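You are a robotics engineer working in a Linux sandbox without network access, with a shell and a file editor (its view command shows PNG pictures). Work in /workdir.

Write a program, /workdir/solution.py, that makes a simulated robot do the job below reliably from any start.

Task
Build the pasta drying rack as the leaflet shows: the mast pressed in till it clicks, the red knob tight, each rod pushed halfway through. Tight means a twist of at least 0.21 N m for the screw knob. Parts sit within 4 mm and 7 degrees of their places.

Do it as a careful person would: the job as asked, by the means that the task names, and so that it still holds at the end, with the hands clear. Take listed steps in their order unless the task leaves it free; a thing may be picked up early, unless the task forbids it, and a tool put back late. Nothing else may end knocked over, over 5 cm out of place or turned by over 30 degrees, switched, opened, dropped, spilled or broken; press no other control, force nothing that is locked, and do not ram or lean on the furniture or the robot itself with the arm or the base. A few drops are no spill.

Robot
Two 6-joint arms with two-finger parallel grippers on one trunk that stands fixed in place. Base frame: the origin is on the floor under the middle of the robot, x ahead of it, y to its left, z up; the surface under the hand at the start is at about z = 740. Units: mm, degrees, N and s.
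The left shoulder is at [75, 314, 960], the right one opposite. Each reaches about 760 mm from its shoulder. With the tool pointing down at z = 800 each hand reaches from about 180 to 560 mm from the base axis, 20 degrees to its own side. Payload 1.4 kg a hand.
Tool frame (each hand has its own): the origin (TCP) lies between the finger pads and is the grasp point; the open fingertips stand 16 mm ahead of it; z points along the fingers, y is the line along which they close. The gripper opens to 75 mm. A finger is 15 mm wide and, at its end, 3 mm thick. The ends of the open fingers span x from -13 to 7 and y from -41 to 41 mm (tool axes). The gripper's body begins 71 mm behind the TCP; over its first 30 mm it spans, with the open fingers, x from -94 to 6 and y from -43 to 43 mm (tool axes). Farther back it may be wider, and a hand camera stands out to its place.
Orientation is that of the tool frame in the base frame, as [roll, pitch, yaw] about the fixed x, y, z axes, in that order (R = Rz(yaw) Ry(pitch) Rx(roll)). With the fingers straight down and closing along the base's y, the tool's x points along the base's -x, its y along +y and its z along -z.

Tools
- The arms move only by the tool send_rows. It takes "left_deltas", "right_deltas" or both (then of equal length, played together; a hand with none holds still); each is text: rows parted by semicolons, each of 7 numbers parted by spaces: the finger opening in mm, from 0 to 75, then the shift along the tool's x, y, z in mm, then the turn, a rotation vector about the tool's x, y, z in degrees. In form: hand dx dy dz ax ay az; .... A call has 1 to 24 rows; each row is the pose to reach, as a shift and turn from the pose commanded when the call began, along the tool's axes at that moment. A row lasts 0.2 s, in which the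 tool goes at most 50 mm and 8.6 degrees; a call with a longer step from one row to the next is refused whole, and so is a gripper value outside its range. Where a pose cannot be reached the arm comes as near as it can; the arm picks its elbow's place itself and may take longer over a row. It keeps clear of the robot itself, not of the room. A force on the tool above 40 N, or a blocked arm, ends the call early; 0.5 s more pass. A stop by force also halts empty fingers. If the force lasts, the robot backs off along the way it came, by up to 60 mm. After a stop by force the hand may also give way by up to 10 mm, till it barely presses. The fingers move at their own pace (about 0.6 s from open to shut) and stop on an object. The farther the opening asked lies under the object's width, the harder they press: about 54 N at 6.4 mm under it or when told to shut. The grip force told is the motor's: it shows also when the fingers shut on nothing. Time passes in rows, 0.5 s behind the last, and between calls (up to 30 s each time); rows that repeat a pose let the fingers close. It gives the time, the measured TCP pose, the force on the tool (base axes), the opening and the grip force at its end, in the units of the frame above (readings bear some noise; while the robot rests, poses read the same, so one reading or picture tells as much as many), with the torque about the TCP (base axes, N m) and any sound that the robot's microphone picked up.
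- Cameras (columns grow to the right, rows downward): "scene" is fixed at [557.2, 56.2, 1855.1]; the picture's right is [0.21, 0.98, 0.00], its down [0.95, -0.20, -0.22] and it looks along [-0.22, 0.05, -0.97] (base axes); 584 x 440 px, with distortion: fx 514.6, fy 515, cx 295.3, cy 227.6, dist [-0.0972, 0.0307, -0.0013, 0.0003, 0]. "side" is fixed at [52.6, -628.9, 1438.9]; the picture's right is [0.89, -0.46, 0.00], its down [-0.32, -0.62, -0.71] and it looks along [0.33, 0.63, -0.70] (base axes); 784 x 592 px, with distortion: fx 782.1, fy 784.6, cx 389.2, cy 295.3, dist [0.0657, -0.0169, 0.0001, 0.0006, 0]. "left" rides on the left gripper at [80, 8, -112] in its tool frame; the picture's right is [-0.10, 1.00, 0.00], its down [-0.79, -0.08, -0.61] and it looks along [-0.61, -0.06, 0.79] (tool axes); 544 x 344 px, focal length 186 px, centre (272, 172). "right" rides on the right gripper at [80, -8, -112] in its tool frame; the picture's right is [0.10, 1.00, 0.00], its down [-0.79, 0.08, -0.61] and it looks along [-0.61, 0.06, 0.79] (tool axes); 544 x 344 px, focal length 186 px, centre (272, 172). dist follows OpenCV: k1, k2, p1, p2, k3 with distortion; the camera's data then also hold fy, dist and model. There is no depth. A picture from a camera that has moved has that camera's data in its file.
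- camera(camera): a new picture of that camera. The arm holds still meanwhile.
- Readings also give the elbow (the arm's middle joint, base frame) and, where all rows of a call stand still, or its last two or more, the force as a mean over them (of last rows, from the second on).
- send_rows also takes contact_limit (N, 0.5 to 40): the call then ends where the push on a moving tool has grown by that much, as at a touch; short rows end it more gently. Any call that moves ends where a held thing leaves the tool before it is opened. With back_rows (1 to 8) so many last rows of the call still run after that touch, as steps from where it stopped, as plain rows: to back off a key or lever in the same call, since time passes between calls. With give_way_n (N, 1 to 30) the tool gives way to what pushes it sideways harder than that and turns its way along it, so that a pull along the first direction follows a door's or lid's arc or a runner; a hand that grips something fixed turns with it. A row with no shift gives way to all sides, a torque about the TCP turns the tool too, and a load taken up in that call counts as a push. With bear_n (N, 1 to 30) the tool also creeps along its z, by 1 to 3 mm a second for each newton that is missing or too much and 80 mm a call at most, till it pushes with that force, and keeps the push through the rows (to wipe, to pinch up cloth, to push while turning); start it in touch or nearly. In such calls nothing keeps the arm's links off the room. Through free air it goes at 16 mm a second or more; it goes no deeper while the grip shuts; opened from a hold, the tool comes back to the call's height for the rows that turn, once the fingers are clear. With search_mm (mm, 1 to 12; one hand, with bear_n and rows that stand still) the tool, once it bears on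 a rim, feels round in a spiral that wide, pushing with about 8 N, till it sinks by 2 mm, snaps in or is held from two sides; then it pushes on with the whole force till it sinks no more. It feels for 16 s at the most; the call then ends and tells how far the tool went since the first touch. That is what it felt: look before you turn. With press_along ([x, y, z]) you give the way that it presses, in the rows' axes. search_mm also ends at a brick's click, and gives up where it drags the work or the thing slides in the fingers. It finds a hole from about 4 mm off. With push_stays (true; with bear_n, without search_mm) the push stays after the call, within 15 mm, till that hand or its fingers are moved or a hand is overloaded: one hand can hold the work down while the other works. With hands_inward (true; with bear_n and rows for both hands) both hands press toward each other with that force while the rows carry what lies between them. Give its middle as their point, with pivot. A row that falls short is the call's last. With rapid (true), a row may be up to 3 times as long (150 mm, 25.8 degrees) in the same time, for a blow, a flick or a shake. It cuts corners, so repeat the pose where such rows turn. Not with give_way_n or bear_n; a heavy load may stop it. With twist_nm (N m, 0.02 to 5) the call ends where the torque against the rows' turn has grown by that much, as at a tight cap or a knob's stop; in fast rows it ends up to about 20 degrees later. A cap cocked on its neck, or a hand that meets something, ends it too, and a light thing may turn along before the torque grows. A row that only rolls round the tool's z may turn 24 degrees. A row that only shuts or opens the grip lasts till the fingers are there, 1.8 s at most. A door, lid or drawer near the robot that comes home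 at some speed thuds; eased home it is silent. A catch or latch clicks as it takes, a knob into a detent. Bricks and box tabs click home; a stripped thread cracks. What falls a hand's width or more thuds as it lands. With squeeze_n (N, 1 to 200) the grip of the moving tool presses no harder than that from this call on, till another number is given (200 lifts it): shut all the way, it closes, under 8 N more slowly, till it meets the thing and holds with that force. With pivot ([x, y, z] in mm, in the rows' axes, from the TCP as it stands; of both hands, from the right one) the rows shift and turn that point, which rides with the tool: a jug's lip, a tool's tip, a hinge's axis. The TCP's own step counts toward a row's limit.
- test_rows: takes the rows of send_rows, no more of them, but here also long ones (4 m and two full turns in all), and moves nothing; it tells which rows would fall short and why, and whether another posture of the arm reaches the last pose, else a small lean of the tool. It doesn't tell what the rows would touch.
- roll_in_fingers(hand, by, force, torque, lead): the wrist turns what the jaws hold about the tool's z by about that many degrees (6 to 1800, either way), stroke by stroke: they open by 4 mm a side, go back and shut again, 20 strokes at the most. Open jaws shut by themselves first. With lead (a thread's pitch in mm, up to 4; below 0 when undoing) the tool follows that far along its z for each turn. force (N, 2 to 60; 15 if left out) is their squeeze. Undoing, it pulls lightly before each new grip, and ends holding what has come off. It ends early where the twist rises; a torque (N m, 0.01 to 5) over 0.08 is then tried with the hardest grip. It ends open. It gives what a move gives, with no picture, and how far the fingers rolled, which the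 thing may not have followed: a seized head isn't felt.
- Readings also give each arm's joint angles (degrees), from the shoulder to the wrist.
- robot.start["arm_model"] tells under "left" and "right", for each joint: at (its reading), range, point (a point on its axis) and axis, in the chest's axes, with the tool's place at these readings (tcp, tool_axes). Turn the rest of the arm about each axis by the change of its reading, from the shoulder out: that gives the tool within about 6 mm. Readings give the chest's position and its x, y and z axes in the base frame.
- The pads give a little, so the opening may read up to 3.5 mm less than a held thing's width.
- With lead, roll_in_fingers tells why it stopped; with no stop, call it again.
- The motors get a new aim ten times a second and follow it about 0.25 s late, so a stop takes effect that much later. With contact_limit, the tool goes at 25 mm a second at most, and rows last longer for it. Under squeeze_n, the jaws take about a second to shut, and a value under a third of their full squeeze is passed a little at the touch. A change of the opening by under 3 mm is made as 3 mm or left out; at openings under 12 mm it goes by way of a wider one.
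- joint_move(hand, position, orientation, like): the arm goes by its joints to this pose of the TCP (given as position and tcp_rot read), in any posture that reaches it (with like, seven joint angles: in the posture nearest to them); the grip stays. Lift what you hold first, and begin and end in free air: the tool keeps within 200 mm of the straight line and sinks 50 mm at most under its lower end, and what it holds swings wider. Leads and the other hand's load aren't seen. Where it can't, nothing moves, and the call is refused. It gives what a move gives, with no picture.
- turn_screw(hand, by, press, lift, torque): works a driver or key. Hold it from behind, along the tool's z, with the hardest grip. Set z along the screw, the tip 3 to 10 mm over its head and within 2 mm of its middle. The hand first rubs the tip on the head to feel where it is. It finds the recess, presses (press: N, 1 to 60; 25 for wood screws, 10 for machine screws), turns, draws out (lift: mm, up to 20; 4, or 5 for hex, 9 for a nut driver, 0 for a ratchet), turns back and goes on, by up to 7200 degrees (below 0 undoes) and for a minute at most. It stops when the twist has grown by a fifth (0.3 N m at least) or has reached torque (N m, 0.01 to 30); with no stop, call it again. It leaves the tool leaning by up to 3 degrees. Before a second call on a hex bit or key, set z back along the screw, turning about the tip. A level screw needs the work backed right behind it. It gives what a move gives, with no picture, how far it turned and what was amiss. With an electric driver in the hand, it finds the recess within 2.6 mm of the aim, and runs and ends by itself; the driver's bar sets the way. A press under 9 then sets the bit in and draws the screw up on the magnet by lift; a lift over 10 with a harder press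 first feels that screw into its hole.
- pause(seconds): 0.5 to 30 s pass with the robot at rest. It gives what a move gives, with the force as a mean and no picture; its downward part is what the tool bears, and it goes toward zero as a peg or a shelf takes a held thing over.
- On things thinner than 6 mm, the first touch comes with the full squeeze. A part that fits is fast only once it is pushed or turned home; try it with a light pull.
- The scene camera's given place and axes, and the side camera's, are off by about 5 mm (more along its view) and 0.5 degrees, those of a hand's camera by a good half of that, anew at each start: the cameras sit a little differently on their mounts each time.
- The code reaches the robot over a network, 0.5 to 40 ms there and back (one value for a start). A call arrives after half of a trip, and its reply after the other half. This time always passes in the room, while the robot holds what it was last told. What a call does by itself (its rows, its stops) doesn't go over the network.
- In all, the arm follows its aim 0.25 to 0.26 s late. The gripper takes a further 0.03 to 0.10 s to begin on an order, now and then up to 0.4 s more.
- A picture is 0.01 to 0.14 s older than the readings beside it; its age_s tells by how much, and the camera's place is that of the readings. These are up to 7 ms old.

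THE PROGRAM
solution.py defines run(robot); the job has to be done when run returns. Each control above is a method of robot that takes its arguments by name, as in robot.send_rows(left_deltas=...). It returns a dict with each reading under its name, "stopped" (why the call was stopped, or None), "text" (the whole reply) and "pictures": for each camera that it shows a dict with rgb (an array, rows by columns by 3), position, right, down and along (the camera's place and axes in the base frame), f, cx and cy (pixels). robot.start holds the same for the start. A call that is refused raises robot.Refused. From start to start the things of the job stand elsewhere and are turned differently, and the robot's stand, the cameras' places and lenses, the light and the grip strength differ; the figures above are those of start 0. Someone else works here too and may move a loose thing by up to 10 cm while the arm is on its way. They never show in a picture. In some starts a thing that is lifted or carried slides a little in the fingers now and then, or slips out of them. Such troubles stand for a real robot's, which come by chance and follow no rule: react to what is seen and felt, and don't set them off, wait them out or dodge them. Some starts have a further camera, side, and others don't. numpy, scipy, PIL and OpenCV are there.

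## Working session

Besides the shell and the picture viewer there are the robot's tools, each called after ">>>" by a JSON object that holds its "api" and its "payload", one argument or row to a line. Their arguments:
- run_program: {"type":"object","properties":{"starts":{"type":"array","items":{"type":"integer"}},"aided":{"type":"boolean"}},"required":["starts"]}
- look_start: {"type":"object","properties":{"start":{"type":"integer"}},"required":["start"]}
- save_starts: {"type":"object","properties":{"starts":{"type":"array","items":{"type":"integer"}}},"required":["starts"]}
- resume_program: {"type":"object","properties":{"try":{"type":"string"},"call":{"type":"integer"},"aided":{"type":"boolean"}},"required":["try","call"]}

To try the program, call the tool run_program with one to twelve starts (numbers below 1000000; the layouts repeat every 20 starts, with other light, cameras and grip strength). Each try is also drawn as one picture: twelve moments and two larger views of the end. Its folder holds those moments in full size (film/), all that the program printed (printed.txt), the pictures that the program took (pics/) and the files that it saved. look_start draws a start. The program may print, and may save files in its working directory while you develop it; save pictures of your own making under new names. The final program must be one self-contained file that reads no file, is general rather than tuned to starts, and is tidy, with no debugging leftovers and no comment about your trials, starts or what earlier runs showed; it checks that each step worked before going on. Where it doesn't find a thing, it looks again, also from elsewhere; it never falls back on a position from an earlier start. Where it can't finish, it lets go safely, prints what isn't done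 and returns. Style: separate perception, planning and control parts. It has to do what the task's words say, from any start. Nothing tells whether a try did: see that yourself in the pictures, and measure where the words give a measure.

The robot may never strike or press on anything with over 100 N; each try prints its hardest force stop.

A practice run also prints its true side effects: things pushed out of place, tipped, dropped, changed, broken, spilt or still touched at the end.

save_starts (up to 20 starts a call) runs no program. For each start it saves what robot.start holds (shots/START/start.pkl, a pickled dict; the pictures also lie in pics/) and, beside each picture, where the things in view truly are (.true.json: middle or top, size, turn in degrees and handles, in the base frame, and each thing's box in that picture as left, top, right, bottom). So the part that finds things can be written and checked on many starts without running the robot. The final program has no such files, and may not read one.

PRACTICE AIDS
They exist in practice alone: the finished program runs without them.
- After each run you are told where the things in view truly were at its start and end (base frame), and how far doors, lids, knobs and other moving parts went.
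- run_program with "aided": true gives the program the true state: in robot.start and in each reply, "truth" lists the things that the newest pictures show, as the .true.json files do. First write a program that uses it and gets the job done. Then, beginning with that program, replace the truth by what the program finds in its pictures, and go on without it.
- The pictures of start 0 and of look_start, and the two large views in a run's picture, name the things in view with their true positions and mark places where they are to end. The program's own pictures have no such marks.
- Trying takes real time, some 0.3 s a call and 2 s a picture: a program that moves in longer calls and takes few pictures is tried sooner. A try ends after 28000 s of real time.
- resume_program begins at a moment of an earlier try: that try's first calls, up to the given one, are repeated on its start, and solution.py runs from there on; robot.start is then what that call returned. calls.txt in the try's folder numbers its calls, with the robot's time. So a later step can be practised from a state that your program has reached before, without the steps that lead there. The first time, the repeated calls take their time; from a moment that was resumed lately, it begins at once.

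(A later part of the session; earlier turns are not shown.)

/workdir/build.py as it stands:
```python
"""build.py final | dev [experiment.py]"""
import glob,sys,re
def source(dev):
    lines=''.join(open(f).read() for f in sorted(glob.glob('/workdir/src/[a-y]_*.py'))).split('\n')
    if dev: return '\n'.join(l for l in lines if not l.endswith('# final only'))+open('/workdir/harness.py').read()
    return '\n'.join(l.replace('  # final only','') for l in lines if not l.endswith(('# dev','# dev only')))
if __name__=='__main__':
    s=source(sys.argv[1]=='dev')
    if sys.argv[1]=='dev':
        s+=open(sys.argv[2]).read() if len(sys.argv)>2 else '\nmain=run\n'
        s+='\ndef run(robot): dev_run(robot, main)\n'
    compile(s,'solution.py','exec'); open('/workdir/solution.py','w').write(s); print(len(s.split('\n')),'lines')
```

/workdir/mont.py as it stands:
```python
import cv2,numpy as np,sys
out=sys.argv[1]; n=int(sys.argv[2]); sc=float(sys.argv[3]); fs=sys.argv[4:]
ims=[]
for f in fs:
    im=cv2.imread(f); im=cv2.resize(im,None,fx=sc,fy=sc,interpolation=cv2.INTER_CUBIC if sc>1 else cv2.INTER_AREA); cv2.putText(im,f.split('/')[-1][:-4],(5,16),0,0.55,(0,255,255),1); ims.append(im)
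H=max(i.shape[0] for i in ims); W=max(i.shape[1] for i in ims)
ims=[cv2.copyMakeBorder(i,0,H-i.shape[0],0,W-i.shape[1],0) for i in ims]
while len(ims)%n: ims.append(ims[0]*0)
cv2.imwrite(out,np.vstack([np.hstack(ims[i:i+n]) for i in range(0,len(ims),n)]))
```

```bash
cd /workdir && cat src/k_*.py src/l_*.py
```

```text
# =====================================================================================
# Control: putting parts together
# =====================================================================================

SEATED_SIGMA = np.array([0.3, 0.3, 0.5, 0.4, 0.4, 1.0])
FOOT_DRAG, FOOT_SPREAD = 7.0, 75.0
PITCH, LEAST_TWIST, AIMED_TWIST, IDLE_TWIST = 1.25, 0.21, 0.42, 0.05
PECKS = 1.6 * np.array([(0, 0), (0, 0), (0, 1), (0, -1), (0, 0), (1, 0), (-1, 0), (0, 2), (0, -2)])


class Fitter(Worker):
    """The skills that join parts."""

    def __init__(self, robot):
        super().__init__(robot)
        self.eyes = []

    def approach(self, arm, socket):
        """Takes the held part to the start of its way home, and has the other hand watch. Gives that way."""
        plan = self.delivery(arm, socket)
        if not plan:
            raise Setback(f"the {arm.held.kind} sits badly in the fingers")
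        joint = Joint(arm.held, socket, plan)
        self.bench.jolt(0.7, 0.5)
        note('approach', arm.held.kind, arm.side, plan.score, 'stop', joint.stop, joint.tool(0)[:3, 3], joint.tool(0)[:3, 2])  # dev
        self.go(arm, arm.hand.angles_for(joint.tool(joint.length)), sweep=[joint.tool(joint.stop), joint.tool(joint.depth)])
        self.eyes = self.watch(arm, joint)
        return joint

    def look(self, arm):
        """Measures the held part and the rack. Tells whether the pictures showed the part."""
        for _ in range(2):
            found = self.inspect(arm, *self.eyes)
            if self.bench.rack and sees(found, *self.bench.rack):
                return sees(found, arm.held)
            self.bench.jolt(2, 2)
        for foot in self.bench.loose("foot"):
            self.bench.lose(foot)
        raise Setback("the rack has been moved")

    def align(self, arm, joint):
        """Brings the part's nose to just before its hole, by looking and trimming in turn."""
        tolerances = np.array([0.5, 0.5, 1.5, 1, 1, 8 if joint.part.kind in ROUND else 1])
        for looks in range(5):
            seen = self.look(arm)
            note('  align', seen, joint.left - joint.depth, joint.miss, np.sqrt(np.diag(self.bench.doubt(joint))[:2]))  # dev
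            near = joint.left < joint.depth + 7
            if near and seen and (np.abs(joint.miss) < tolerances * (1 + looks / 4)).all():
                return
            expected = near and seen and (np.abs(joint.miss) < 3 * tolerances).all()
            if not near:
                lefts = np.linspace(min(joint.left, joint.length) - 4, joint.depth + 5, 4)
                arm.follow(arm.hand.angles_for(np.array([joint.tool(left) for left in lefts])), 0.35)
            if arm.trim(joint.tool(joint.depth + 3.5), joint.tip, tolerances * (1 + looks / 6), joint.pose(0), 5) and expected:
                return

    def push_on(self, arm, joint, step, force, rest=1):
        """Aims a step farther along the way, with a push. Gives how far the part went."""
        before, push = joint.left, arm.pushing(joint.way * force, joint.tip)
        arm.line(joint.tool(max(before - step, joint.stop - 1.5)), 0.2, push=push, free=False, rest=rest)
        note('  push %.1f N' % force, 'left', joint.left, joint.miss, arm.lag)  # dev
        return before - joint.left

    def advance(self, arm, joint, strongest, till=0.0, stride=25):
        """Moves the part along its way, to the stop if nothing else is said. Tells whether it got there."""
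        force, till = 0.0, max(till, joint.stop)
        while joint.left > till + 1.5:
            step = min(7 if joint.left > joint.depth - 4 else stride, joint.left - till + 1.5)
            share = self.push_on(arm, joint, step, force) / step
            if (share < 0.3 and force >= strongest) or (joint.sideways and np.linalg.norm(joint.miss[3:5]) > 4.5):
                return False
            force = min(strongest, force + 1.5 * (share < 0.35) + 0.75 * (0.35 <= share < 0.65 and step > 12))
        return True

    def ease_back(self, arm, joint, left):
        arm.slacken()
        arm.line(joint.tool(left), 0.2, free=False)
        self.bench.jolt(0.7, 0.5)

    def enter(self, arm, joint):
        """Sets the held part's nose into its hole: by light pecks where the pictures show the hole, then round about."""
        axes = np.eye(2)
        for number, peck in enumerate(PECKS):
            if number and not peck.any():
                self.eyes = self.watch(arm, joint, elsewhere=True) if number > 1 else self.eyes
                axes = np.linalg.eigh(self.bench.doubt(joint)[:2, :2])[1]
            joint.aside = axes @ peck
            self.align(arm, joint)
            inside = self.advance(arm, joint, 1.5 if joint.sideways else 3, joint.depth - 9)
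            joint.aside = np.zeros(2)
            if not inside and not joint.sideways:
                self.look(arm)
                inside = joint.left < joint.depth - 2.5 and np.abs(joint.miss[:2]).max() < 1.6
            if inside:
                return
            note('  stuck at', joint.left - joint.depth, joint.miss)  # dev
            self.ease_back(arm, joint, joint.depth + 4)
        raise Setback(f"the {joint.part.kind} doesn't go in")

    @contextlib.contextmanager
    def backing_out(self, arm, joint):
        """After a setback, takes the part back out the way it came, if it is still held."""
        try:
            yield
        except Setback:
            if arm.held and arm.hand.opening > arm.width - 5:
                arm.slacken()
                lefts = np.linspace(min(joint.left, joint.length - 1), joint.length, 12)[1:]
                arm.follow(arm.hand.angles_for(np.array([joint.tool(left) for left in lefts])), 0.2, free=False)
                self.bench.jolt(2, 2)
            raise

    def mount(self, kind, socket, drive):
        """Fetches a part, sets it into its hole and has it driven home and let go. Gives its joint."""
        arm = self.fetch(kind, socket)
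        joint = self.approach(arm, socket)
        with self.backing_out(arm, joint):
            self.enter(arm, joint)
            drive(arm, joint)
        return joint

    def release(self, arm, joint, sigma=SEATED_SIGMA, left=0.0):
        """Lets go of the part, which is taken to have so much of its way left, and makes sure that it hasn't fallen off."""
        part, bench, joint.grip = joint.part, self.bench, inverse(joint.part.offset)
        self.let_go(arm, joint.base)
        self.estimator.restart(part, joint.pose(left), sigma, joint.base)
        with contextlib.suppress(Setback):
            self.withdraw(arm)
        found = bench.observe(arm.side, *self.eyes)
        note('released', part.kind, joint.left, joint.miss, np.array([one.support(part) for one in found]).ravel())  # dev
        if not sees(found, part):
            bench.lose(part)
            self.look_round(thorough=False)
            if part in bench.lies:
                raise Setback(f"the {part.kind} has fallen off")
            bench.astray.discard(part)
            self.estimator.restart(part, joint.pose(left), sigma, joint.base)

    def press(self, arm, joint):
        """Presses the mast in till it clicks, and lets go."""
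        self.rig.heard = ""
        with contextlib.suppress(Stopped):
            for force in (8, 14, 18, 22, 25, 28):
                self.push_on(arm, joint, 1, force, rest=3)
                if self.rig.heard:
                    break
        if not self.rig.heard:
            raise Setback("the mast doesn't click")
        self.release(arm, joint, (0.2, 0.2, 0.5, 0.15, 0.15, 0.5))

    def lower(self, arm, joint):
        """Takes a part down the mast as far as the hand has room, and lets go."""
        with contextlib.suppress(Slipped):
            if not self.advance(arm, joint, 4.5) and joint.left > joint.stop + 4:
                raise Setback(f"the {joint.part.kind} sticks on the mast")
        self.release(arm, joint)

    def start_thread(self, arm, joint):
        """Lets the held knob down to where its thread begins, gives it a first turn and lets go."""
        self.advance(arm, joint, 3)
        axis, tool = joint.pose(joint.left), joint.tool(joint.left)
        tools = np.array([axis @ rot_z(angle) @ inverse(axis) @ tool for angle in np.linspace(0, -FIRST_STROKE, 9)[1:]])
        angles = arm.hand.angles_for(tools)
        arm.follow(angles[np.minimum.accumulate(arm.hand.leeway(angles)) > 1], 0.6, arm.pushing(-2 * EZ, joint.tip), free=False)
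        self.look(arm)
        self.release(arm, joint, (0.3, 0.3, 1, 0.5, 0.5, 0), joint.left)

    def centre(self, arm, joint):
        """Pushes a rod on till the pictures show it halfway through, and lets go. Where it binds, it is eased back a little."""
        for _ in range(4):
            if self.advance(arm, joint, 2.25, 10, 20):
                break
            self.ease_back(arm, joint, min(joint.left + 6, joint.depth - 6))
            self.look(arm)
        else:
            raise Setback("the rod sticks in its hole")
        for looks in range(5):
            self.bench.jolt(0.7, 0.5)
            self.look(arm)
            note('  rod at', joint.left, joint.miss)  # dev
            if abs(joint.left) < 1.3 + looks / 5:
                break
            arm.line(joint.tool(0), 0.2, push=arm.pushing(joint.way * np.sign(joint.left) * looks / 3, joint.tip), free=False)
        self.release(arm, joint, (0.4, 0.4, 2, 0.8, 0.8, 0), joint.left)

    def recentre(self, joint):
        """Takes a rod that is off its middle by the grip that it was set with, and sets it right."""
        arm, rod = self.rig.arms[joint.side], joint.part
        tools = rod.pose @ joint.grip @ np.array([shift(0, 0, -way) for way in np.linspace(0, HOVER, 4)])
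        if self.bench.room(arm, other_arm=False).clearance(arm.hand.angles_for(tools), open_width(10)).min() < -1:
            raise Setback("the hand has no room at the rod")
        self.go(arm, arm.hand.angles_for(tools[-1]), open_width(10), tools)
        self.bench.observe(arm.side)
        arm.line(rod.pose @ joint.grip, 0.35)
        self.close_on(arm, rod.pose @ joint.grip, 10, "rod")
        self.hold(arm, rod)
        self.eyes = ["scene"]
        try:
            self.centre(arm, joint)
        finally:
            if arm.held:
                self.let_go(arm, joint.base)

    def grip_knob(self, arm, knob, tool):
        arm.trim(tool, (0, 0, 8), (2, 2, 1.5, 3, 3, 3), tries=2)
        arm.set_opening(0)
        if not 27 < arm.hand.opening < 35:
            arm.set_opening(MAX_OPENING)
            raise Setback("the fingers missed the knob")

    def turn_back(self, arm, knob, stroke, azimuth):
        """Opens the fingers and takes them round the knob to the azimuth."""
        arm.slacken()
        arm.opening = open_width(32)
        now = stroke.azimuths[0] + wrapped(heading(arm.hand.pose[:3, 2]) - stroke.azimuths[0])
        arm.follow(arm.hand.angles_for(stroke.tools(knob, np.linspace(now, azimuth, 14)[1:])), 1.1)

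    def run_down(self, arm, knob, stroke):
        """One brisk stroke. Tells whether it went through without much of a twist."""
        self.turn_back(arm, knob, stroke, stroke.azimuths[0])
        tools, before = stroke.tools(knob), heading(arm.hand.pose[:3, 2])
        self.grip_knob(arm, knob, tools[0])
        try:
            arm.follow(arm.hand.angles_for(tools[1:]), 1.1, free=False, twist_nm=0.3)
            return True
        except Stopped:
            return False
        finally:
            knob.offset = shift(0, 0, PITCH * wrapped(heading(arm.hand.pose[:3, 2]) - before) / 360) @ knob.offset
            self.estimator.loosen(knob, (0, 0, 0.25, 0, 0, 0))

    def draw_tight(self, arm, knob, stroke):
        """One slow stroke, where the arm feels the twist best, up to the twist aimed at. Gives the twist that was reached."""
        middle = np.clip(bearing(arm.side, knob.middle), stroke.azimuths[-1] + 20, stroke.azimuths[0] - 20)
        azimuths = np.arange(min(middle + 28, stroke.azimuths[0]), max(middle - 29, stroke.azimuths[-1]), -4.0)
        self.turn_back(arm, knob, stroke, azimuths[0])
        tools, twists = stroke.tools(knob, azimuths), [0.0]
        self.grip_knob(arm, knob, tools[0])
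        for tool in tools[1:]:
            arm.follow([arm.hand.angles_for(tool)], 0.4, free=False, rest=2)
            twists.append(self.rig.readings[arm.side + "_torque"][2] - IDLE_TWIST)
            if np.mean(twists[-2:]) > AIMED_TWIST:
                break
        note('  twists', np.array(twists))  # dev
        return np.mean(twists[-2:])

    def slide(self, foot, plan, goal):
        """Takes the standing mast and slides the rack till the foot is at the goal."""
        arm, bench = self.rig.arms[plan.side], self.bench
        self.go(arm, arm.hand.angles_for(foot.pose @ plan.grip @ shift(0, 0, -HOVER)), open_width(plan.width),
                [foot.pose @ plan.grip, goal @ plan.grip])
        if not self.confirm(arm, foot):
            raise Setback("the rack has been moved")
        arm.line(foot.pose @ plan.grip)
        self.close_on(arm, foot.pose @ plan.grip, plan.width, "mast")
        grip, drag = inverse(foot.pose) @ arm.hand.pose, FOOT_DRAG
        for _ in range(16):
            miss = difference(goal, foot.pose)
            flow = np.r_[miss[:2], np.radians(miss[5]) * FOOT_SPREAD]
            length, before = np.linalg.norm(flow), foot.pose
            note('  slide', miss, drag)  # dev
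            if length < 7:
                break
            flow *= drag / length
            push = arm.pushing((*flow[:2], 0), inverse(grip)[:3, 3], EZ * flow[2] * FOOT_SPREAD / 1000)
            target = blend(foot.pose, goal, min(1, 45 / length))
            arm.line(target @ grip, 0.2, push=push, free=False)
            bench.lay(foot, bench.lies[foot], arm.hand.pose @ inverse(grip))
            short = difference(target, foot.pose)
            drag = np.clip(drag + 0.25 * np.r_[short[:2], np.radians(short[5]) * FOOT_SPREAD] @ flow / drag, 0, 16)
        arm.slacken()
        bench.lay(foot, bench.lies[foot], arm.hand.pose @ inverse(grip))
        arm.set_opening(open_width(plan.width))
        self.withdraw(arm)
        self.confirm(arm, foot)


# =====================================================================================
# The job
# =====================================================================================

TRIES, ROD_TOLERANCE = 6, 2.8


class Job:
    """The steps of the leaflet."""

    def __init__(self, robot):
        self.fitter = Fitter(robot)
        self.bench, self.foot, self.mast, self.stack, self.rods, self.lengthwise = self.fitter.bench, None, None, [], [], 0

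    def steps(self):
        """Each step's name, and what does it."""
        yield "find the parts", self.fitter.survey
        yield "make room for the rack", self.make_room
        yield "press the mast in", self.raise_mast
        yield "set the rack within reach", self.place_rack
        for level, kind in enumerate(STACK[:-1]):
            yield f"put the {kind} on", functools.partial(self.stack_up, level)
        yield "set the knob on", self.set_knob
        yield "tighten the knob", self.tighten_knob
        for level, number in itertools.product((0, 2, 4), (0, 1)):
            yield f"push rod {number + 1} through the {STACK[level]}", functools.partial(self.thread_rod, level, number)
        yield "see that the rods are halfway through", self.check_rods

    def attempt(self, name, step):
        """Tells whether the step was done within some tries."""
        for failures in range(TRIES):
            try:
                if failures or self.bench.astray:
                    self.fitter.recover(afresh=failures > 0 and failures % 2 == 0)
                step()
                return True
            except Exception as trouble:
                print(f"Setback at '{name}': {trouble}")  # final only
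                note(f"SETBACK at '{name}': {trouble}", '' if isinstance(trouble, Setback) else traceback.format_exc(), [f.name for f in traceback.extract_tb(trouble.__traceback__)])  # dev only
        return False

    def do(self):
        steps = list(self.steps())
        del steps[:getattr(self, 'done', 0)]  # dev
        while steps and self.attempt(*steps[0]):
            self.done = getattr(self, 'done', 0) + 1; note('DONE', steps[0][0]); save_state(self, 'step%02d' % self.done)  # dev
            steps.pop(0)
        self.fitter.stand_down()
        print("Not done: " + "; ".join(name for name, _ in steps) if steps else "The rack is built.")

    def make_room(self):
        """Lays the parts elsewhere that the rack would keep the hands from."""
        foot = self.fitter.find("foot")[0]
        racks = [Body("rack", goal, shape=BUILT_RACK) for goal in work_places(foot, self.bench.table, [], self.bench.fittings)[:1]]
        for part in [part for part in self.bench.lies if part.kind in STACK]:
            rooms = self.bench.rooms()
            if graspability(rooms, part, [foot], racks) < min(graspability(rooms, part) - 8, GOOD_PLAN):
                with contextlib.suppress(Unplannable):
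                    self.fitter.clear_away(part, racks)

    def raise_mast(self):
        self.foot = self.fitter.find("foot")[0]
        self.mast = self.fitter.mount("mast", into_foot(self.foot), self.fitter.press).part

    def place_rack(self):
        fitter, bench = self.fitter, self.bench
        loose = [part for part in bench.lies if part is not self.foot]
        for goal in work_places(self.foot, bench.table, loose, bench.fittings)[:12]:
            sweep, rooms = swept(self.foot, goal), bench.rooms()
            blocking = in_the_way(sweep, loose)
            plan = best_slide([room.without(blocking) for room in rooms], self.bench.rack, goal)
            note('goal', goal[:2, 3], heading(goal[:3, 0]), 'from', self.foot.middle, heading(self.foot.pose[:3, 0]), [b.kind for b in blocking], plan and (plan.score, plan.side))  # dev
            if plan and all(graspability(rooms, part) > HOPELESS for part in blocking):
                for part in blocking:
                    fitter.clear_away(part, sweep)
                fitter.slide(self.foot, plan, goal)
                break
        self.lengthwise = 90 * (abs(self.mast.pose[1, 1]) > abs(self.mast.pose[1, 0]))

    def seat(self, level):
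        kind = STACK[level]
        yaws = range(0, 360, 15 if kind in ROUND else 90)
        if kind in BLOCK_LENGTH:
            yaws = self.lengthwise + 90 * (kind == "medium block") + np.array([0, 180])
        return onto_mast(self.mast, level, yaws, self.bench.rack)

    def stack_up(self, level):
        self.stack.append(self.fitter.mount(STACK[level], self.seat(level), self.fitter.lower).part)

    def set_knob(self):
        self.stack.append(self.fitter.mount("knob", self.seat(len(STACK) - 1), self.fitter.start_thread).part)

    @property
    def knob_gap(self):
        return self.stack[-1].offset[2, 3] - SEATS[-1]

    def tighten_knob(self):
        fitter, bench, knob = self.fitter, self.bench, self.stack[-1]
        stroke = best_stroke(bench.rooms(), knob)
        if not stroke:
            raise Setback("the knob is out of reach")
        note('stroke', stroke.side, stroke.score, stroke.tilt, stroke.azimuths[[0, -1]])  # dev
        arm, tools = fitter.rig.arms[stroke.side], stroke.tools(knob)
        fitter.park(fitter.rig.other(arm))
        middle = len(tools) // 2
        fitter.go(arm, arm.hand.angles_for(tools[middle] @ shift(0, 0, -30)), open_width(32))
        bench.observe(arm.side)
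        arm.line(stroke.tools(knob)[middle])
        free, twists = True, [0.0]
        for count in range(70):
            if self.knob_gap > 0.45 and (free or self.knob_gap > 1.2):
                free = fitter.run_down(arm, knob, stroke)
            else:
                twists.append(fitter.draw_tight(arm, knob, stroke))
                if twists[-1] > AIMED_TWIST or sum(twist > 1.4 * LEAST_TWIST for twist in twists) > 1:
                    break
            if count % 3 == 2 or not free:
                arm.slacken()
                arm.set_opening(open_width(32))
                bench.unsettle(self.foot, 1, 1.5)
                bench.observe(arm.side)
                note('  gap', free, self.knob_gap)  # dev
        arm.slacken()
        arm.set_opening(open_width(32))
        fitter.withdraw(arm)
        bench.unsettle(self.foot, 2, 3)
        for part in self.stack:
            fitter.estimator.loosen(part, (0.2, 0.2, 0.2, 0, 0, 1.5))
        bench.observe(arm.side, "scene")
        if twists[-1] < 1.4 * LEAST_TWIST:
            raise Setback("the knob doesn't get tight")

    def thread_rod(self, level, number):
        """Of a block's two holes, the one farther from the rods' side comes first."""
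        block = self.stack[level]
        ends = sorted((1, -1), key=lambda end: -np.linalg.norm(rod_hole(block, end)[:3, 3] - SHOULDERS["right"][:3, 3]))
        self.rods.append(self.fitter.mount("rod", through_block(block, ends[number], self.bench.rack), self.fitter.centre))

    def check_rods(self):
        """Measures all the rods from above, with the hands clear, and sets right any that is off its middle."""
        for _ in range(4):
            for joint in self.rods:
                self.fitter.estimator.loosen(joint.part, (0, 0, 2.5, 0, 0, 0))
            self.bench.jolt(1, 1)
            self.fitter.look_round(thorough=False)
            worst = max(self.rods, key=lambda joint: abs(joint.left))
            note('rods', np.array([joint.left for joint in self.rods]))  # dev
            if abs(worst.left) < ROD_TOLERANCE:
                return
            self.fitter.recentre(worst)
        raise Setback("a rod is off its middle")


def run(robot):
    Job(robot).do()
```

```bash
cd /workdir && cat src/e_*.py src/f_*.py
```

```text
# =====================================================================================
# Perception: finding parts that lie on the table
# =====================================================================================

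CELL = 3.0
WHOLE_TABLE = (90.0, -850.0), (1080.0, 850.0)
LYING_SIGMA = np.array([6, 6, 0.15, 0.1, 0.1, 8])


@functools.cache
def probes(lie):
    """Points round a lying part's footprint (less the mast's steel stud), just inside and just outside it: (sector, point, xy)."""
    half = int(lie.size[:2].max() / 2) + 12
    footprint = np.zeros((2 * half + 1, 2 * half + 1), np.uint8)
    for solid in SHAPES[lie.kind].solids[:-1 if lie.kind == "mast" else None]:
        corners = np.round(place(lie.pose, solid.corners)[:, :2] + half).astype(np.int32)
        cv2.fillConvexPoly(footprint, cv2.convexHull(corners), 1)
    rings = []
    for image, gap in ((footprint, 3.5), (1 - footprint, 5.0)):
        ring = np.argwhere(np.abs(cv2.distanceTransform(image, cv2.DIST_L2, 5) - gap - 0.5) <= 0.5)[:, ::-1] - half
        length, width = lie.size[:2] / 2
        at_end = np.abs(ring[:, 0]) - length > np.abs(ring[:, 1]) - width - 1
        quarter = 2 + (ring[:, 0] > 0) + 2 * (ring[:, 1] > 0)
        sector = np.where(at_end, ring[:, 0] > 0, quarter)
        if lie.kind == "mast":
            sector = np.where((ring[:, 0] < ring[:, 0].min() + 9) | (ring[:, 0] > ring[:, 0].max() - 9), ring[:, 0] > 0, quarter)
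        members = [ring[sector == k] for k in range(6)]
        members = [m[np.argsort(np.arctan2(*(m - m.mean(0) * 0.5).T))] for m in members]
        rings.append(np.array([m[((np.arange(6) + 0.5) * len(m) / 6).astype(int)] for m in members]))
    return rings


class TopView:
    """A picture laid flat at several heights over a part of the table, less what known things hide."""

    def __init__(self, picture, known, window=WHOLE_TABLE):
        self.picture, self.known, self.origin = picture, list(known), np.array(window[0])
        self.grid = np.stack(np.meshgrid(*(np.arange(low, high, CELL) for low, high in zip(*window)), indexing="ij"), -1)
        coarse = np.stack(np.meshgrid(*(np.arange(1.0, size, 3) for size in picture.size)), -1)
        eye, spots = picture.pose[:3, 3], picture.on_plane(coarse, TABLE_Z)
        spots = eye + unit(spots - eye) * np.minimum(np.linalg.norm(spots - eye, axis=1), 2500)[:, None]
        small = [body for body in known if body.kind != "leaflet"]
        masks = hidden(eye, spots, picture.screens + [b for b in known if b.kind == "leaflet"], 3), hidden(eye, spots, small, 1)
        self.screened, self.taken = (cv2.resize(mask.reshape(coarse.shape[:2]).astype(np.float32), tuple(picture.size))
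                                     for mask in masks)
        self._pixels = {}

    def flat(self, image, height):
        if height not in self._pixels:
            pixels, inside = self.picture.project(np.dstack([self.grid, np.full(self.grid.shape[:2], height)]))
            self._pixels[height] = np.where(inside[..., None], pixels, -9).astype(np.float32)
        return cv2.remap(image, self._pixels[height], None, cv2.INTER_LINEAR)

    def mat(self):
        return self.flat(self.picture.likeness(MAT) * (1 - self.screened), TABLE_Z)

    def table_span(self):
        """The least and the greatest x and y of the largest stretch of table top; None if there is none."""
        mat = cv2.morphologyEx((self.mat() > 0.6).astype(np.uint8), cv2.MORPH_OPEN, np.ones((7, 7)))
        labels = cv2.connectedComponents(cv2.dilate(mat | (self.flat(self.screened, TABLE_Z) > 0.5), np.ones((9, 9))))[1]
        if not mat.any():
            return None
        cells = np.argwhere(mat & (labels == np.bincount(labels[mat > 0]).argmax()))
        return self.origin + CELL * np.percentile(cells, (0.05, 99.95), axis=0)

    def leaflet(self, table):
        """The leaflet, by its white sheet with the table top before it and beside it; None if it doesn't show."""
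        mat, paper = (self.picture.likeness(material) * (1 - self.screened) for material in (MAT, MARBLE))
        pad, across = 100, np.linspace(-200, 200, 21)
        floor, sheet = np.pad(self.flat(mat - paper, TABLE_Z), pad), np.pad(self.flat(paper - mat, TABLE_Z + 10), pad)
        cells = np.argwhere((np.roll(floor, 3, 0) > 0.4) & (np.roll(sheet, -4, 0) > 0.3))
        ahead = self.origin[0] + CELL * (cells[:, 0] - pad)
        cells = cells[(table[0, 0] + 200 < ahead) & (ahead < table[1, 0] - 90)]
        best = 0.9, None
        for yaw in np.arange(-30, 31, 1.5) if len(cells) else ():
            def mean(image, forward, aside):
                spots = np.stack(np.broadcast_arrays(forward, aside), -1) @ rot_z(yaw)[:2, :2].T
                return image[tuple((cells[:, None] + np.round(spots / CELL).astype(int)).transpose(2, 0, 1))].mean(1)
            score = mean(floor, -7, across) + mean(sheet, 13, across) + 0.3 * mean(floor, 8, np.array([-240, -224, 224, 240]))
            if score.max() > best[0]:
                best = score.max(), shift(*self.origin + CELL * (cells[score.argmax()] - pad), TABLE_Z) @ rot_z(yaw)
        return None if best[1] is None else Body("leaflet", best[1] @ rot_y(30))

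    def candidates(self, lie, count):
        """The places and turns at which the lie fits the colours best: (score, x, y, yaw)."""
        like = self.picture.likeness(SHAPES[lie.kind].material) * (1 - self.screened) * (1 - self.taken)
        low, middle, high = (self.flat(like, height) for height in lie.heights)
        unseen = 1 - self.flat(1 - self.screened, lie.heights[1])
        inside = cv2.GaussianBlur(middle, (0, 0), 0.4) + 0.3 * unseen
        outside = np.minimum(low, high) + 0.15 * unseen
        likely = cv2.dilate(middle, np.ones((7, 7) if lie.size[1] > 20 and lie.size[2] > 10 else (3, 3))) > 0.5
        likely &= cv2.blur(self.mat(), (int(lie.size[1] / CELL) + 25,) * 2) > 0.08
        cells = np.argwhere(likely)
        if not len(cells):
            return []
        pad = int(lie.size[:2].max() / CELL)
        inside, outside = np.pad(inside, pad), np.pad(outside, pad)
        strides = np.array([inside.shape[1], 1])
        index, inside, outside = (cells + pad) @ strides, inside.ravel(), outside.ravel()
        best, best_yaw = np.zeros(len(cells)), np.zeros(len(cells))
        for yaw in np.arange(0, max(lie.period, 1), min(15, 540 / lie.size[0])):
            within, without = (np.round(ring @ rot_z(yaw)[:2, :2].T / CELL).astype(int) @ strides for ring in probes(lie))
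            hopeful = np.flatnonzero(inside[index[:, None] + within[:, 3]].mean(1) > 0.45)
            at = index[hopeful, None, None]
            sectors = inside[at + within].mean(2) - outside[at + without].mean(2)
            score = 0.65 * sectors.mean(1) + 0.35 * sectors.min(1)
            better = score > best[hopeful]
            best[hopeful[better]], best_yaw[hopeful[better]] = score[better], yaw
        found, places = [], self.origin + cells * CELL
        while len(found) < count and best.max() > 0.52:
            k = best.argmax()
            found.append((best[k], *places[k], best_yaw[k]))
            off = np.abs((places - places[k]) @ rot_z(best_yaw[k])[:2, :2])
            best[(off < lie.size[:2] / 2 + 8).all(1)] = 0
        return found

    def check(self, lie, pose):
        """Fits one candidate to the edges. Gives it, and how well its edges were found."""
        estimator, body = Estimator(), Body(lie.kind, pose)
        estimator.restart(body, pose, LYING_SIGMA, axes=shift(*body.middle))
        picture = self.picture.frozen()
        reach = int(np.clip(5 * picture.focal[0] / np.linalg.norm(body.middle - picture.pose[:3, 3]), 3, 8))
        edges = estimator.fit([picture], [body], self.known, (reach, 2))[0]
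        share, count = edges.support()
        whole = Edges(picture.bare(), [body]).outline.sum()
        holes = edges.misses(0.7)[1][edges.inner] > 0.06
        share *= min(1, count / max(0.6 * whole, 8))
        return body.at(body.pose), share, holes.mean() if len(holes) > 3 else 0.8, self._filling(body)

    def _filling(self, body):
        """How well the body's colour fills its outline and how far the table top shows round it."""
        picture, eye = self.picture, self.picture.pose[:3, 3]
        corners = picture.project(place(body.pose, body.shape.corners))[0]
        low, high = np.maximum(corners.min(0) - 6, 0), np.minimum(corners.max(0) + 6, picture.size)
        if (high - low).min() < 3:
            return 0.0
        stride = max(1.0, np.sqrt(np.prod(high - low) / 4000))
        pixels = np.stack(np.meshgrid(*(np.arange(a, b, stride) for a, b in zip(low, high))), -1)
        covered = hidden(eye, eye + 3000 * unit(picture.rays(pixels)), [body], 0).reshape(pixels.shape[:2]).astype(np.uint8)
        near, far = (cv2.dilate(covered, np.ones((n, n))) for n in (3, 7))
        plain = 1 - np.maximum(lookup(self.screened, pixels), lookup(self.taken, pixels))
        alike, mat = (lookup(picture.likeness(material), pixels) for material in (body.shape.material, MAT))
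        holed = np.maximum(alike, 0.8 * (1 - mat) * ramp(lookup(picture.light, pixels), 4.2, 3.8))
        shares = [(like * area * plain).sum() / ((area * plain).sum() + 1)
                  for like, area in ((holed, covered), (np.maximum(mat, 0.5 * (1 - alike)), far - near))]
        return shares[0] * shares[1]


def overlap(a, b):
    """Whether two bodies take up the same room."""
    for one, other in ((a, b), (b, a)):
        points = np.vstack([solid.middle + (solid.corners - solid.middle) * share for solid in one.shape.solids
                            for share in np.linspace(0, 0.9, 10)])
        points = place(inverse(other.pose) @ one.pose, points)
        if min(solid.clearance(points).min() for solid in other.shape.solids) < -3:
            return True
    return False


def find_parts(picture, kinds, known, window=WHOLE_TABLE, any_lie=False):
    """Finds as many as it can of the kinds, which may repeat. Gives (body, lie) for each."""
    kinds, found = list(kinds), []
    while kinds:
        view, offers = TopView(picture, known + [body for body, _ in found], window), []
        for lie in LIES:
            if lie.kind in kinds and (lie.usual or any_lie):
                for score, *spot in view.candidates(lie, kinds.count(lie.kind) + 1):
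                    body, share, holes, filling = view.check(lie, lie.at(*spot))
                    note('   offer', lie.kind, lie.usual, body.middle, np.array([score, share, holes, filling]), level=2)  # dev
                    if share > 0.8 and holes > 0.72 and filling > 0.55:
                        offers.append((score + share + filling + 0.3 * holes + 0.05 * lie.usual, body, lie))
        before = len(found)
        for _, body, lie in sorted(offers, key=lambda offer: -offer[0]):
            if body.kind in kinds and not any(overlap(body, other) for other in known + [b for b, _ in found]):
                kinds.remove(body.kind)
                found.append((body, lie))
        if len(found) == before:
            break
    return found


# =====================================================================================
# Planning: clearances and paths
# =====================================================================================

FAR = 30.0
TRANSIT_MARGIN = 12.0


def load_balls(body, pose):
    """Balls round a body, which is at the pose in the tool frame."""
    balls = []
    for solid in body.shape.solids:
        half = np.ptp(solid.corners, axis=0) / 2
        way, radius = np.eye(3)[half.argmax()] * half.max(), np.hypot(*np.sort(half)[:2])
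        count = int(np.clip(2 * half.max() / radius, 2, 22))
        ends = place(pose, [solid.middle - way * (1 - 1 / count), solid.middle + way * (1 - 1 / count)])
        balls.append(chain((*ends[0], radius), (*ends[1], radius), count))
    return np.vstack(balls)


def furniture(table):
    """The table, and a wall at each of its three far edges."""
    (front, right), (back, left) = table
    top = Shape(MAT).add_solid(box((front - 10, 2000), both(2000), (TABLE_Z - 200, TABLE_Z)))
    walls = Shape(MAT).add_solid(box((back - 10, 2000), both(2000), (0, 2000)))
    walls.add_solid(box(both(2000), (-2000, right - 10), (0, 2000))).add_solid(box((front, 2000), (left + 30, 2000), (0, 930)))
    return [Body("table", np.eye(4), shape=top), Body("walls", np.eye(4), shape=walls)]


class Room:
    """What one arm has to keep clear of, as things stand at one moment."""

    def __init__(self, hand, bodies):
        self.hand, self.bodies, self.solids = hand, list(bodies), []
        for body in bodies:
            pose = body.pose
            back, grow = inverse(pose), {"hand": 12.0, "link": 12.0, "stand": 8.0}.get(body.kind, 0.0)
            self.solids += [(body, place(pose, solid.middle), solid.radius + grow, solid.planes @ back - (0, 0, 0, grow))
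                            for solid in body.shape.solids]

    def without(self, bodies, also=()):
        return Room(self.hand, [body for body in self.bodies if body not in bodies] + list(also))

    def gap(self, balls):
        """The least gap between balls and all but the table."""
        return min(((planes[:, :3] @ balls[:, :3].T + planes[:, 3:]).max(0) - balls[:, 3]).min()
                   for body, _, _, planes in self.solids if body.kind != "table")

    def clearance(self, angles, opening, load=(), touch=(), floor=True):
        """For each posture the least gap, less an allowance for the bulky parts.

        The load may meet what is in touch. Without floor, the fingertips and the load may meet the table.
        """
        angles = np.reshape(angles, (-1, 6))
        if len(angles) > 300:
            return np.concatenate([self.clearance(part, opening, load, touch, floor) for part in np.array_split(angles, 2)])
        middles, radii = arm_balls(self.hand, np.nan_to_num(angles), opening, load)
        number = np.arange(len(radii))
        first_link = len(radii) - sum(len(balls) for balls in LINK_BALLS.values())
        is_load, is_link = (number >= first_link - len(load)) & (number < first_link), number >= first_link
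        upper_arm = is_link & (number < first_link + len(LINK_BALLS[1]))
        is_tip = (number < FINGER_BALLS) & (radii < 4.2)
        radii = radii + np.where(is_link, 8, np.where(is_load | (number < FINGER_BALLS), 0, 2))
        gaps, squares = np.full(middles.shape[:2], FAR), (middles ** 2).sum(-1)
        low, high = middles.min((0, 1)), middles.max((0, 1))
        for body, middle, radius, planes in self.solids:
            if np.linalg.norm(middle - np.clip(middle, low, high)) < radius + FAR + radii.max():
                near = squares - 2 * middles @ middle + middle @ middle < (radius + radii + FAR) ** 2
                near[:, (is_load & (body in touch)) | (upper_arm & (body is STAND))] = False
                if body.kind == "table" and not floor:
                    near[:, is_load | is_tip] = False
                near = np.nonzero(near)
                gaps[near] = np.minimum(gaps[near], (planes[:, :3] @ middles[near].T + planes[:, 3:]).max(0) - radii[near[1]])
        far_out = is_load | ((number < first_link - len(load)) & (number >= first_link - len(load) - 3))
        for mine, own in ((far_out, is_link), ((number < first_link) & (number % 3 == 0), upper_arm)):
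            between = np.linalg.norm(middles[:, mine, None] - middles[:, None, own], axis=-1) - radii[own]
            gaps[:, mine] = np.minimum(gaps[:, mine], between.min(-1) - radii[mine] + TRANSIT_MARGIN)
        gaps = np.min([gaps.min(1), *((travel(angles, barred) - 30) / 2 for barred in self.hand.barred)], axis=0)
        return np.where(np.isnan(angles).any(1), -99.0, gaps)

    def path(self, start, goal, opening, load=()):
        """Postures from start to goal, between which the joints can go straight; None if none is found.

        Near its ends the path may be as tight as they are. A narrower one is taken only if there is no wide one.
        """
        ends = np.array([start, goal])
        gaps, leeway = self.clearance(ends, opening, load), min(self.hand.leeway(ends).min(), 3) - 0.1
        poses = self.hand.pose_at(ends)
        hints = np.vstack([*map(self.hand.angles_for, (shift(0, 0, 70) @ poses, poses @ shift(0, 0, -70), shift(0, 0, 150) @ poses)),
                           ends - (0, 15, 5, 0, 0, 0), ends - (0, 35, -10, 0, 0, 0), [np.r_[end[0], FOLDED[1:]] for end in ends]])

        def free(postures, margin, least, rise):
            needed = np.minimum(margin, (least + rise * travel(postures[:, None], ends)).min(1))
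            return (self.clearance(postures, opening, load) >= needed) & (self.hand.leeway(postures) > leeway)

        for demands in ((TRANSIT_MARGIN, gaps - 1, 0.1), (8, np.minimum(gaps - 1, 0.6 * gaps), 0.03)) if gaps[1] > -3 else ():
            tree = Tree(ends, lambda postures: free(postures, *demands))
            route = tree.join(hints[self.hand.leeway(hints) > 3])
            if route is not None:
                return tree.shortened(route)
        return None


class Tree:
    """Free postures that grow out from the two ends of a path till they can be joined."""

    def __init__(self, ends, free):
        self.nodes, self.parents, self.roots, self.free = ends, [0, 1], np.array([0, 1]), free

    def passable(self, a, b):
        postures = np.linspace(a, b, int(travel(a, b) / 10) + 2)
        return all(self.free(part).all() for part in (postures[len(postures) // 16::max(len(postures) // 8, 1)], postures))

    def grow(self, root, targets, reach):
        """Goes from the nearest nodes toward the targets, as far as the way is free."""
        mine = np.flatnonzero(self.roots == root)
        nearest = mine[travel(targets[:, None], self.nodes[mine]).argmin(1)]
        starts = self.nodes[nearest]
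        shares = np.minimum(np.arange(10, reach + 1, 10)[:, None] / (travel(starts, targets) + 1e-6), 1)
        lines = starts + shares[..., None] * (targets - starts)
        steps = np.minimum.accumulate(self.free(lines.reshape(-1, 6)).reshape(shares.shape)).sum(0)
        grown = np.flatnonzero(steps)
        self.nodes = np.vstack([self.nodes, lines[steps[grown] - 1, grown]])
        self.parents, self.roots = self.parents + list(nearest[grown]), np.r_[self.roots, [root] * len(grown)]

    def branch(self, node):
        return [self.nodes[node]] + (self.branch(self.parents[node]) if node > 1 else [])

    def join(self, hints):
        rng, blocked = np.random.default_rng(0), np.zeros((2, 2))
        for number in range(25):
            blocked = np.pad(blocked, (0, len(self.nodes) - len(blocked)))
            lengths = travel(self.nodes[:, None], self.nodes) + np.where(self.roots[:, None] < self.roots, blocked, np.inf)
            for _ in range(min(8, np.isfinite(lengths).sum())):
                a, b = np.unravel_index(lengths.argmin(), lengths.shape)
                if self.passable(self.nodes[a], self.nodes[b]):
                    return np.array(self.branch(a)[::-1] + self.branch(b))
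                for costs in (lengths, blocked):
                    costs[a] += 40
                    costs[:, b] += 40
                    costs[a, b] = np.inf
            for root in (0, 1):
                around = rng.choice(self.nodes[self.roots == root], 12) + rng.normal(size=(12, 6)) * (12, 12, 14, 20, 25, 33)
                targets = np.vstack([around, rng.uniform(*JOINT_RANGES.T, (4, 6)), rng.choice(self.nodes[self.roots != root], 4)])
                self.grow(root, *((targets, 120) if number or not len(hints) else (hints, 400)))
        return None

    def shortened(self, route):
        """The route with its corners cut."""
        for _ in range(4 * (len(route) > 2)):
            points, route = np.vstack([np.linspace(a, b, 3, endpoint=False) for a, b in itertools.pairwise(route)] + [route[-1]]), [0]
            while route[-1] < len(points) - 1:
                here, sure = route[-1], route[-1] // 3 * 3 + 3
                route.append(next((k for k in range(len(points) - 1, sure, -1) if self.passable(points[here], points[k])), sure))
            route = points[route[::-1]]
        return route


FOLDED = np.array([0, -50, 125, 55, 0, 0], float)


def travel(a, b):
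    """About how far (mm) the farthest bit of the arm goes between two postures."""
    return np.linalg.norm((a - b) * (8, 8, 7, 5, 4, 3), axis=-1)
```

```bash
cd /workdir && grep -v "STATE\|trials" runs/027_start67/log.txt | cut -c1-170 | sed -n 1,45p; echo ...; grep -v "STATE\|trials" runs/027_start67/log.txt | cut -c1-170 | awk '$1>=150 && $1<=204'; ls runs/027_start67 runs/027_start67/fit | head -80
```

```text
   3    6.0 found long block [456.18 338.16 752.00] True
   3    6.0 found medium block [610.72 227.98 752.00] True
   3    6.0 found spacer [355.43 456.92 753.00] True
   3    6.0 found foot [370.33 -41.39 755.00] True
   3    6.0 found rod [361.36 -426.95 757.00] True
   3    6.0 found rod [369.41 -391.98 757.00] True
   3    6.0 found rod [393.67 -286.82 757.00] True
   3    6.0 found mast [331.89 111.56 754.00] True
   3    6.0 found short block [355.35 215.99 752.00] True
   3    6.0 found rod [402.49 -252.08 757.00] True
   3    6.0 found rod [385.56 -321.69 757.00] True
   3    6.0 found knob [211.87 -16.93 753.00] True
   3    6.0 found rod [377.73 -357.26 757.00] True
   3    6.0 found collar [228.43 236.79 744.50] True
   3    6.0   pic 0003_scene sup 1.00/1255 
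   5   13.3   pic 0005_left sup 0.96/444 colla:0.61/44
   7   16.8   pic 0007_left sup 1.00/440 
   9   20.5   pic 0009_left sup 1.00/240 
  11   25.0   pic 0011_left sup 0.93/357 colla:0.44/39
  13   29.1   pic 0013_left sup 1.00/138 
  15   32.4   pic 0015_left sup 0.98/541 
  18   39.2   pic 0018_right sup 0.97/810 foot:0.78/112
  20   42.7   pic 0020_right sup 0.95/379 
  22   46.5   pic 0022_right sup 0.98/402 
  24   50.8   pic 0024_right sup 0.99/396 
  26   55.3   rack pushed? [25.17 14.46]
  26   55.3   pic 0026_right sup 0.92/498 foot:0.51/55
  28   58.6   pic 0028_right sup 0.98/264 foot:0.54/13
  30   61.9   pic 0030_right sup 1.00/313 
  31   65.4 DONE find the parts
  31   65.4 DONE make room for the rack
  31   65.4 take mast left -10.01 [-7.76 -0.00 104.73] [-0.42 0.05 -0.91]
  34   71.6   pic 0034_left sup 0.93/376 colla:0.45/44
  38   76.3 at grip [0.07 0.55 0.39 0.08 -0.41 -0.13]
  39   77.4 grip width 27.60 28.00
  41   79.2   pic 0041_left sup 0.93/342 colla:0.48/44
  41   79.2 in hand [-0.16 -0.03 -1.47 0.06 0.19 -0.05] [0.95 41.00]
  41   79.2 approach mast left -5.20 stop 0.00 [367.95 -49.70 856.07] [0.91 0.04 -0.41]
  42   84.7 doubts [0.53 0.63 0.74]
  45   89.6   pic 0044_left sup 1.00/247 
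  45   89.6   pic 0045_right sup 0.84/334 foot:0.68/88 colla:0.49/43
  45   89.6 in hand [0.03 -0.10 1.21 0.15 -0.33 0.03] [0.98 41.00 0.99 69.00]
  45   89.6   align True 31.94 [2.39 1.95 0.00 0.34 -0.03 0.09] [0.27 0.42]
  51   94.6   pic 0050_left sup 1.00/298 
  51   94.6   pic 0051_right sup 0.86/352 foot:0.71/79 colla:0.47/43
...
 151  252.8   push 0.0 N left 70.02 [-1.44 -0.50 0.00 -0.17 -0.15 -0.07] [0.42 -1.16 0.47 -1.15 0.43 0.71]
 152  254.2   push 0.0 N left 59.68 [0.29 0.35 0.00 0.20 -0.01 0.11] [0.44 -0.07 0.25 -0.89 0.43 0.70]
 153  256.1   push 0.0 N left 33.95 [0.06 -0.14 0.00 0.03 0.04 0.05] [-0.11 -1.48 0.86 -1.36 0.27 -0.07]
 154  258.1   push 0.0 N left 8.22 [-0.06 -0.68 0.00 -0.06 -0.14 -0.06] [-0.33 0.70 0.60 -0.96 -0.90 -0.26]
 155  259.6   push 0.0 N left -0.27 [-0.58 -1.08 0.00 0.02 -0.05 -0.10] [0.24 0.63 1.19 -1.63 0.38 -0.43]
 160  263.3   pic 0159_left sup 1.00/604 
 160  263.3   pic 0160_right sup 0.93/380 short:0.76/49
 160  263.3 released medium block -0.04 [0.37 -0.29 0.00 0.16 -0.08 -0.33] [1.00 27.00 0.97 74.00]
 160  263.3 DONE put the medium block on
 163  269.8   pic 0163_scene sup 0.97/1074 mediu:0.76/80 space:0.00/10
 165  273.7   pic 0165_left sup 0.92/250 colla:0.55/44
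 167  276.4   pic 0167_left sup 0.99/88 
 169  278.7   pic 0169_left sup 1.00/54 
 172  285.2   pic 0172_right sup 0.96/699 foot:0.65/82
 174  287.9   pic 0174_right sup 1.00/378 
 176  292.4   pic 0176_right sup 0.99/380 
 178  297.0   rack pushed? [3.28 -5.34]
 178  297.0   pic 0178_right sup 0.92/465 foot:0.19/32
 180  300.2   pic 0180_right sup 1.00/248 
 181  303.8 SETBACK at 'put the spacer on': the spacer can't be found  ['attempt', 'stack_up', 'mount', 'fetch', 'find']
 184  305.3   pic 0184_scene sup 0.97/1074 mediu:0.76/80 space:0.00/10
 186  309.0   pic 0186_left sup 0.92/246 colla:0.55/44
 188  311.7   pic 0188_left sup 1.00/91 
 190  314.0   pic 0190_left sup 1.00/52 
 193  320.6   pic 0193_right sup 0.96/696 foot:0.65/80
 195  323.2   pic 0195_right sup 1.00/365 
 197  327.8   pic 0197_right sup 0.98/383 
 199  332.4   rack pushed? [8.24 -0.48]
 199  332.4   pic 0199_right sup 0.93/462 foot:0.38/34
 201  335.6   pic 0201_right sup 1.00/250 
 202  339.2 SETBACK at 'put the spacer on': the spacer can't be found  ['attempt', 'stack_up', 'mount', 'fetch', 'find']
runs/027_start67:
calls.txt
film
film.png
first.txt
fit
log.pkl
log.txt
pics
printed.txt
solution.py
st
state_step01.pkl
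state_step02.pkl
state_step03.pkl
state_step04.pkl
state_step05.pkl
state_step06.pkl
state_step07.pkl
traces.pkl

runs/027_start67/fit:
0003_scene.jpg
0005_left.jpg
0007_left.jpg
0009_left.jpg
0011_left.jpg
0013_left.jpg
0015_left.jpg
0018_right.jpg
0020_right.jpg
0022_right.jpg
0024_right.jpg
0026_right.jpg
0028_right.jpg
0030_right.jpg
0034_left.jpg
0041_left.jpg
0044_left.jpg
0045_right.jpg
0050_left.jpg
0051_right.jpg
0060_left.jpg
0061_right.jpg
0063_left.jpg
0072_left.jpg
0074_left.jpg
0080_left.jpg
0083_left.jpg
0084_right.jpg
0086_left.jpg
0087_right.jpg
0097_left.jpg
0098_right.jpg
0102_left.jpg
0109_left.jpg
0113_left.jpg
0114_right.jpg
0116_left.jpg
0117_right.jpg
0128_left.jpg
0129_right.jpg
0131_left.jpg
0138_left.jpg
0142_left.jpg
0143_right.jpg
0148_left.jpg
0149_right.jpg
0159_left.jpg
0160_right.jpg
0163_scene.jpg
0165_left.jpg
0167_left.jpg
0169_left.jpg
0172_right.jpg
0174_right.jpg
0176_right.jpg
0178_right.jpg
0180_right.jpg
0184_scene.jpg
```

```bash
cd /workdir && ls runs/027_start67/pics | head -5; python3 mont.py tmp/m.png 2 1.3 runs/027_start67/fit/0003_scene.jpg runs/027_start67/fit/0005_left.jpg runs/027_start67/fit/0011_left.jpg runs/027_start67/fit/0163_scene.jpg; cat dev.py | head -150
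```

```text
000_left.json
000_left.png
000_right.json
000_right.png
000_scene.json
import glob,pickle,json,sys,os
import numpy as np
np.set_printoptions(precision=2,suppress=True,linewidth=220)
import build
_src=build.source(True); open('/workdir/tmp/_all.py','w').write(_src); G={'__name__':'sol'}; exec(compile(_src,'/workdir/tmp/_all.py','exec'),G)
globals().update({k:v for k,v in G.items() if not k.startswith('__')}); Dev=G['_Dev']
NAMES={'marble foot':'foot','rack mast':'mast','short cross block':'short block','medium cross block':'medium block','long cross block':'long block','square spacer':'spacer','round collar':'collar','screw knob':'knob','drying rod':'rod','rod rest':'rest'}
def truth_bodies(things):
    out=[]
    for t in things:
        k=NAMES.get(t['name'])
        if k not in SHAPES: continue
        P=shift(*t['centre'])@rot_z(t['yaw'])
        if t['tilt']>45: P=P@rot_x(-90)
        out.append(Body(k,P@shift(*-SHAPES[k].middle)))
    return out
def overlay(pic,bodies,scale=3,colour=(0,255,255),img=None,others=()):
    im=img if img is not None else cv2.resize((255*(pic.rgb/255)**0.75).astype(np.uint8)[:,:,::-1],None,fx=scale,fy=scale,interpolation=cv2.INTER_CUBIC)
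    e=Edges(pic,bodies,others)
    for u,o in zip(e.pixels,e.outline):
        cv2.circle(im,tuple(np.round(((u+0.5)*scale-0.5)*16).astype(int)),int(6+3*scale),colour if o else (255,0,255),-1,cv2.LINE_AA,4)
    return im
def grid(ims,n,out='/workdir/tmp/a.png'):
    H=max(i.shape[0] for i in ims); W=max(i.shape[1] for i in ims)
    ims=[cv2.copyMakeBorder(i,0,H-i.shape[0],0,W-i.shape[1],0) for i in ims]
    while len(ims)%n: ims.append(ims[0]*0)
    cv2.imwrite(out,np.vstack([np.hstack(ims[i:i+n]) for i in range(0,len(ims),n)]))
def read_pose(o,h):
    T=shift(*o[h+'_position']); T[:3,:3]=Rotation.from_euler('xyz',o[h+'_tcp_rot'],degrees=True).as_matrix(); return T
def read_log(run):
    f=open(f'/workdir/runs/{run}/log.pkl','rb'); st=pickle.load(f); log=[]
    if isinstance(st,tuple): return st
    while True:
        try: log.append(pickle.load(f))
        except Exception: return st,log
def walk(run):
    st,log=read_log(run); cur=dict(st); out=[]
    for n,k,o in log:
        cur=dict(cur); cur.update(o); out.append((n,k,cur))
    return st,out
class Replay:
    """Gives back the logged replies from call n+1 on."""
    Refused=Exception
    def __init__(s,run): s.start,s.log=read_log(run); s.first=int(open(f'/workdir/runs/{run}/first.txt').read())
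    def __getattr__(s,name):
        def call(**k):
            Dev.n+=1; n,kk,o=s.log[Dev.n-s.first]; assert n==name,(n,name); return o
        return call
def redo(run,n,replay=None):
    f=glob.glob(f'/workdir/runs/{run}/st/%04d_*'%n)[0]; w,name,a,k=load_state(f,replay or Replay(run)); cwd=os.getcwd(); os.chdir('/workdir/tmp')
    try: return w,getattr(w,name)(*a,**k)
    finally: os.chdir(cwd)
def plot(panels,out='/workdir/tmp/a.png',W=1100,H=220):
    ims=[]
    for title,series in panels:
        im=np.full((H,W,3),255,np.uint8); series=[np.asarray(s,float) for s in series]; lo=min(np.nanmin(s) for s in series); hi=max(np.nanmax(s) for s in series)+1e-9
        for s,c in zip(series,[(200,0,0),(0,0,220),(0,150,0),(0,150,200),(150,0,150)]):
            pts=np.column_stack([np.linspace(10,W-10,len(s)),H-10-(s-lo)/(hi-lo)*(H-30)]).astype(np.int32); cv2.polylines(im,[pts],False,c,1,cv2.LINE_AA)
            for p in pts: cv2.circle(im,tuple(p),2,c,-1)
        cv2.putText(im,'%s  [%.2f, %.2f]'%(title,lo,hi),(10,14),0,.5,(0,0,0)); im[-1]=0; ims.append(im)
    cv2.imwrite(out,np.vstack(ims))
def shot(s):
    st=pickle.load(open(f'/workdir/shots/{s}/start.pkl','rb'))
    class R:
        start=st; Refused=Exception
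    j=Job(R()); d=json.load(open(glob.glob(f'/workdir/shots/{s}/**/*scene*true.json',recursive=True)[0]))
    return st,j,truth_bodies(d['things'] if isinstance(d,dict) else d)
```

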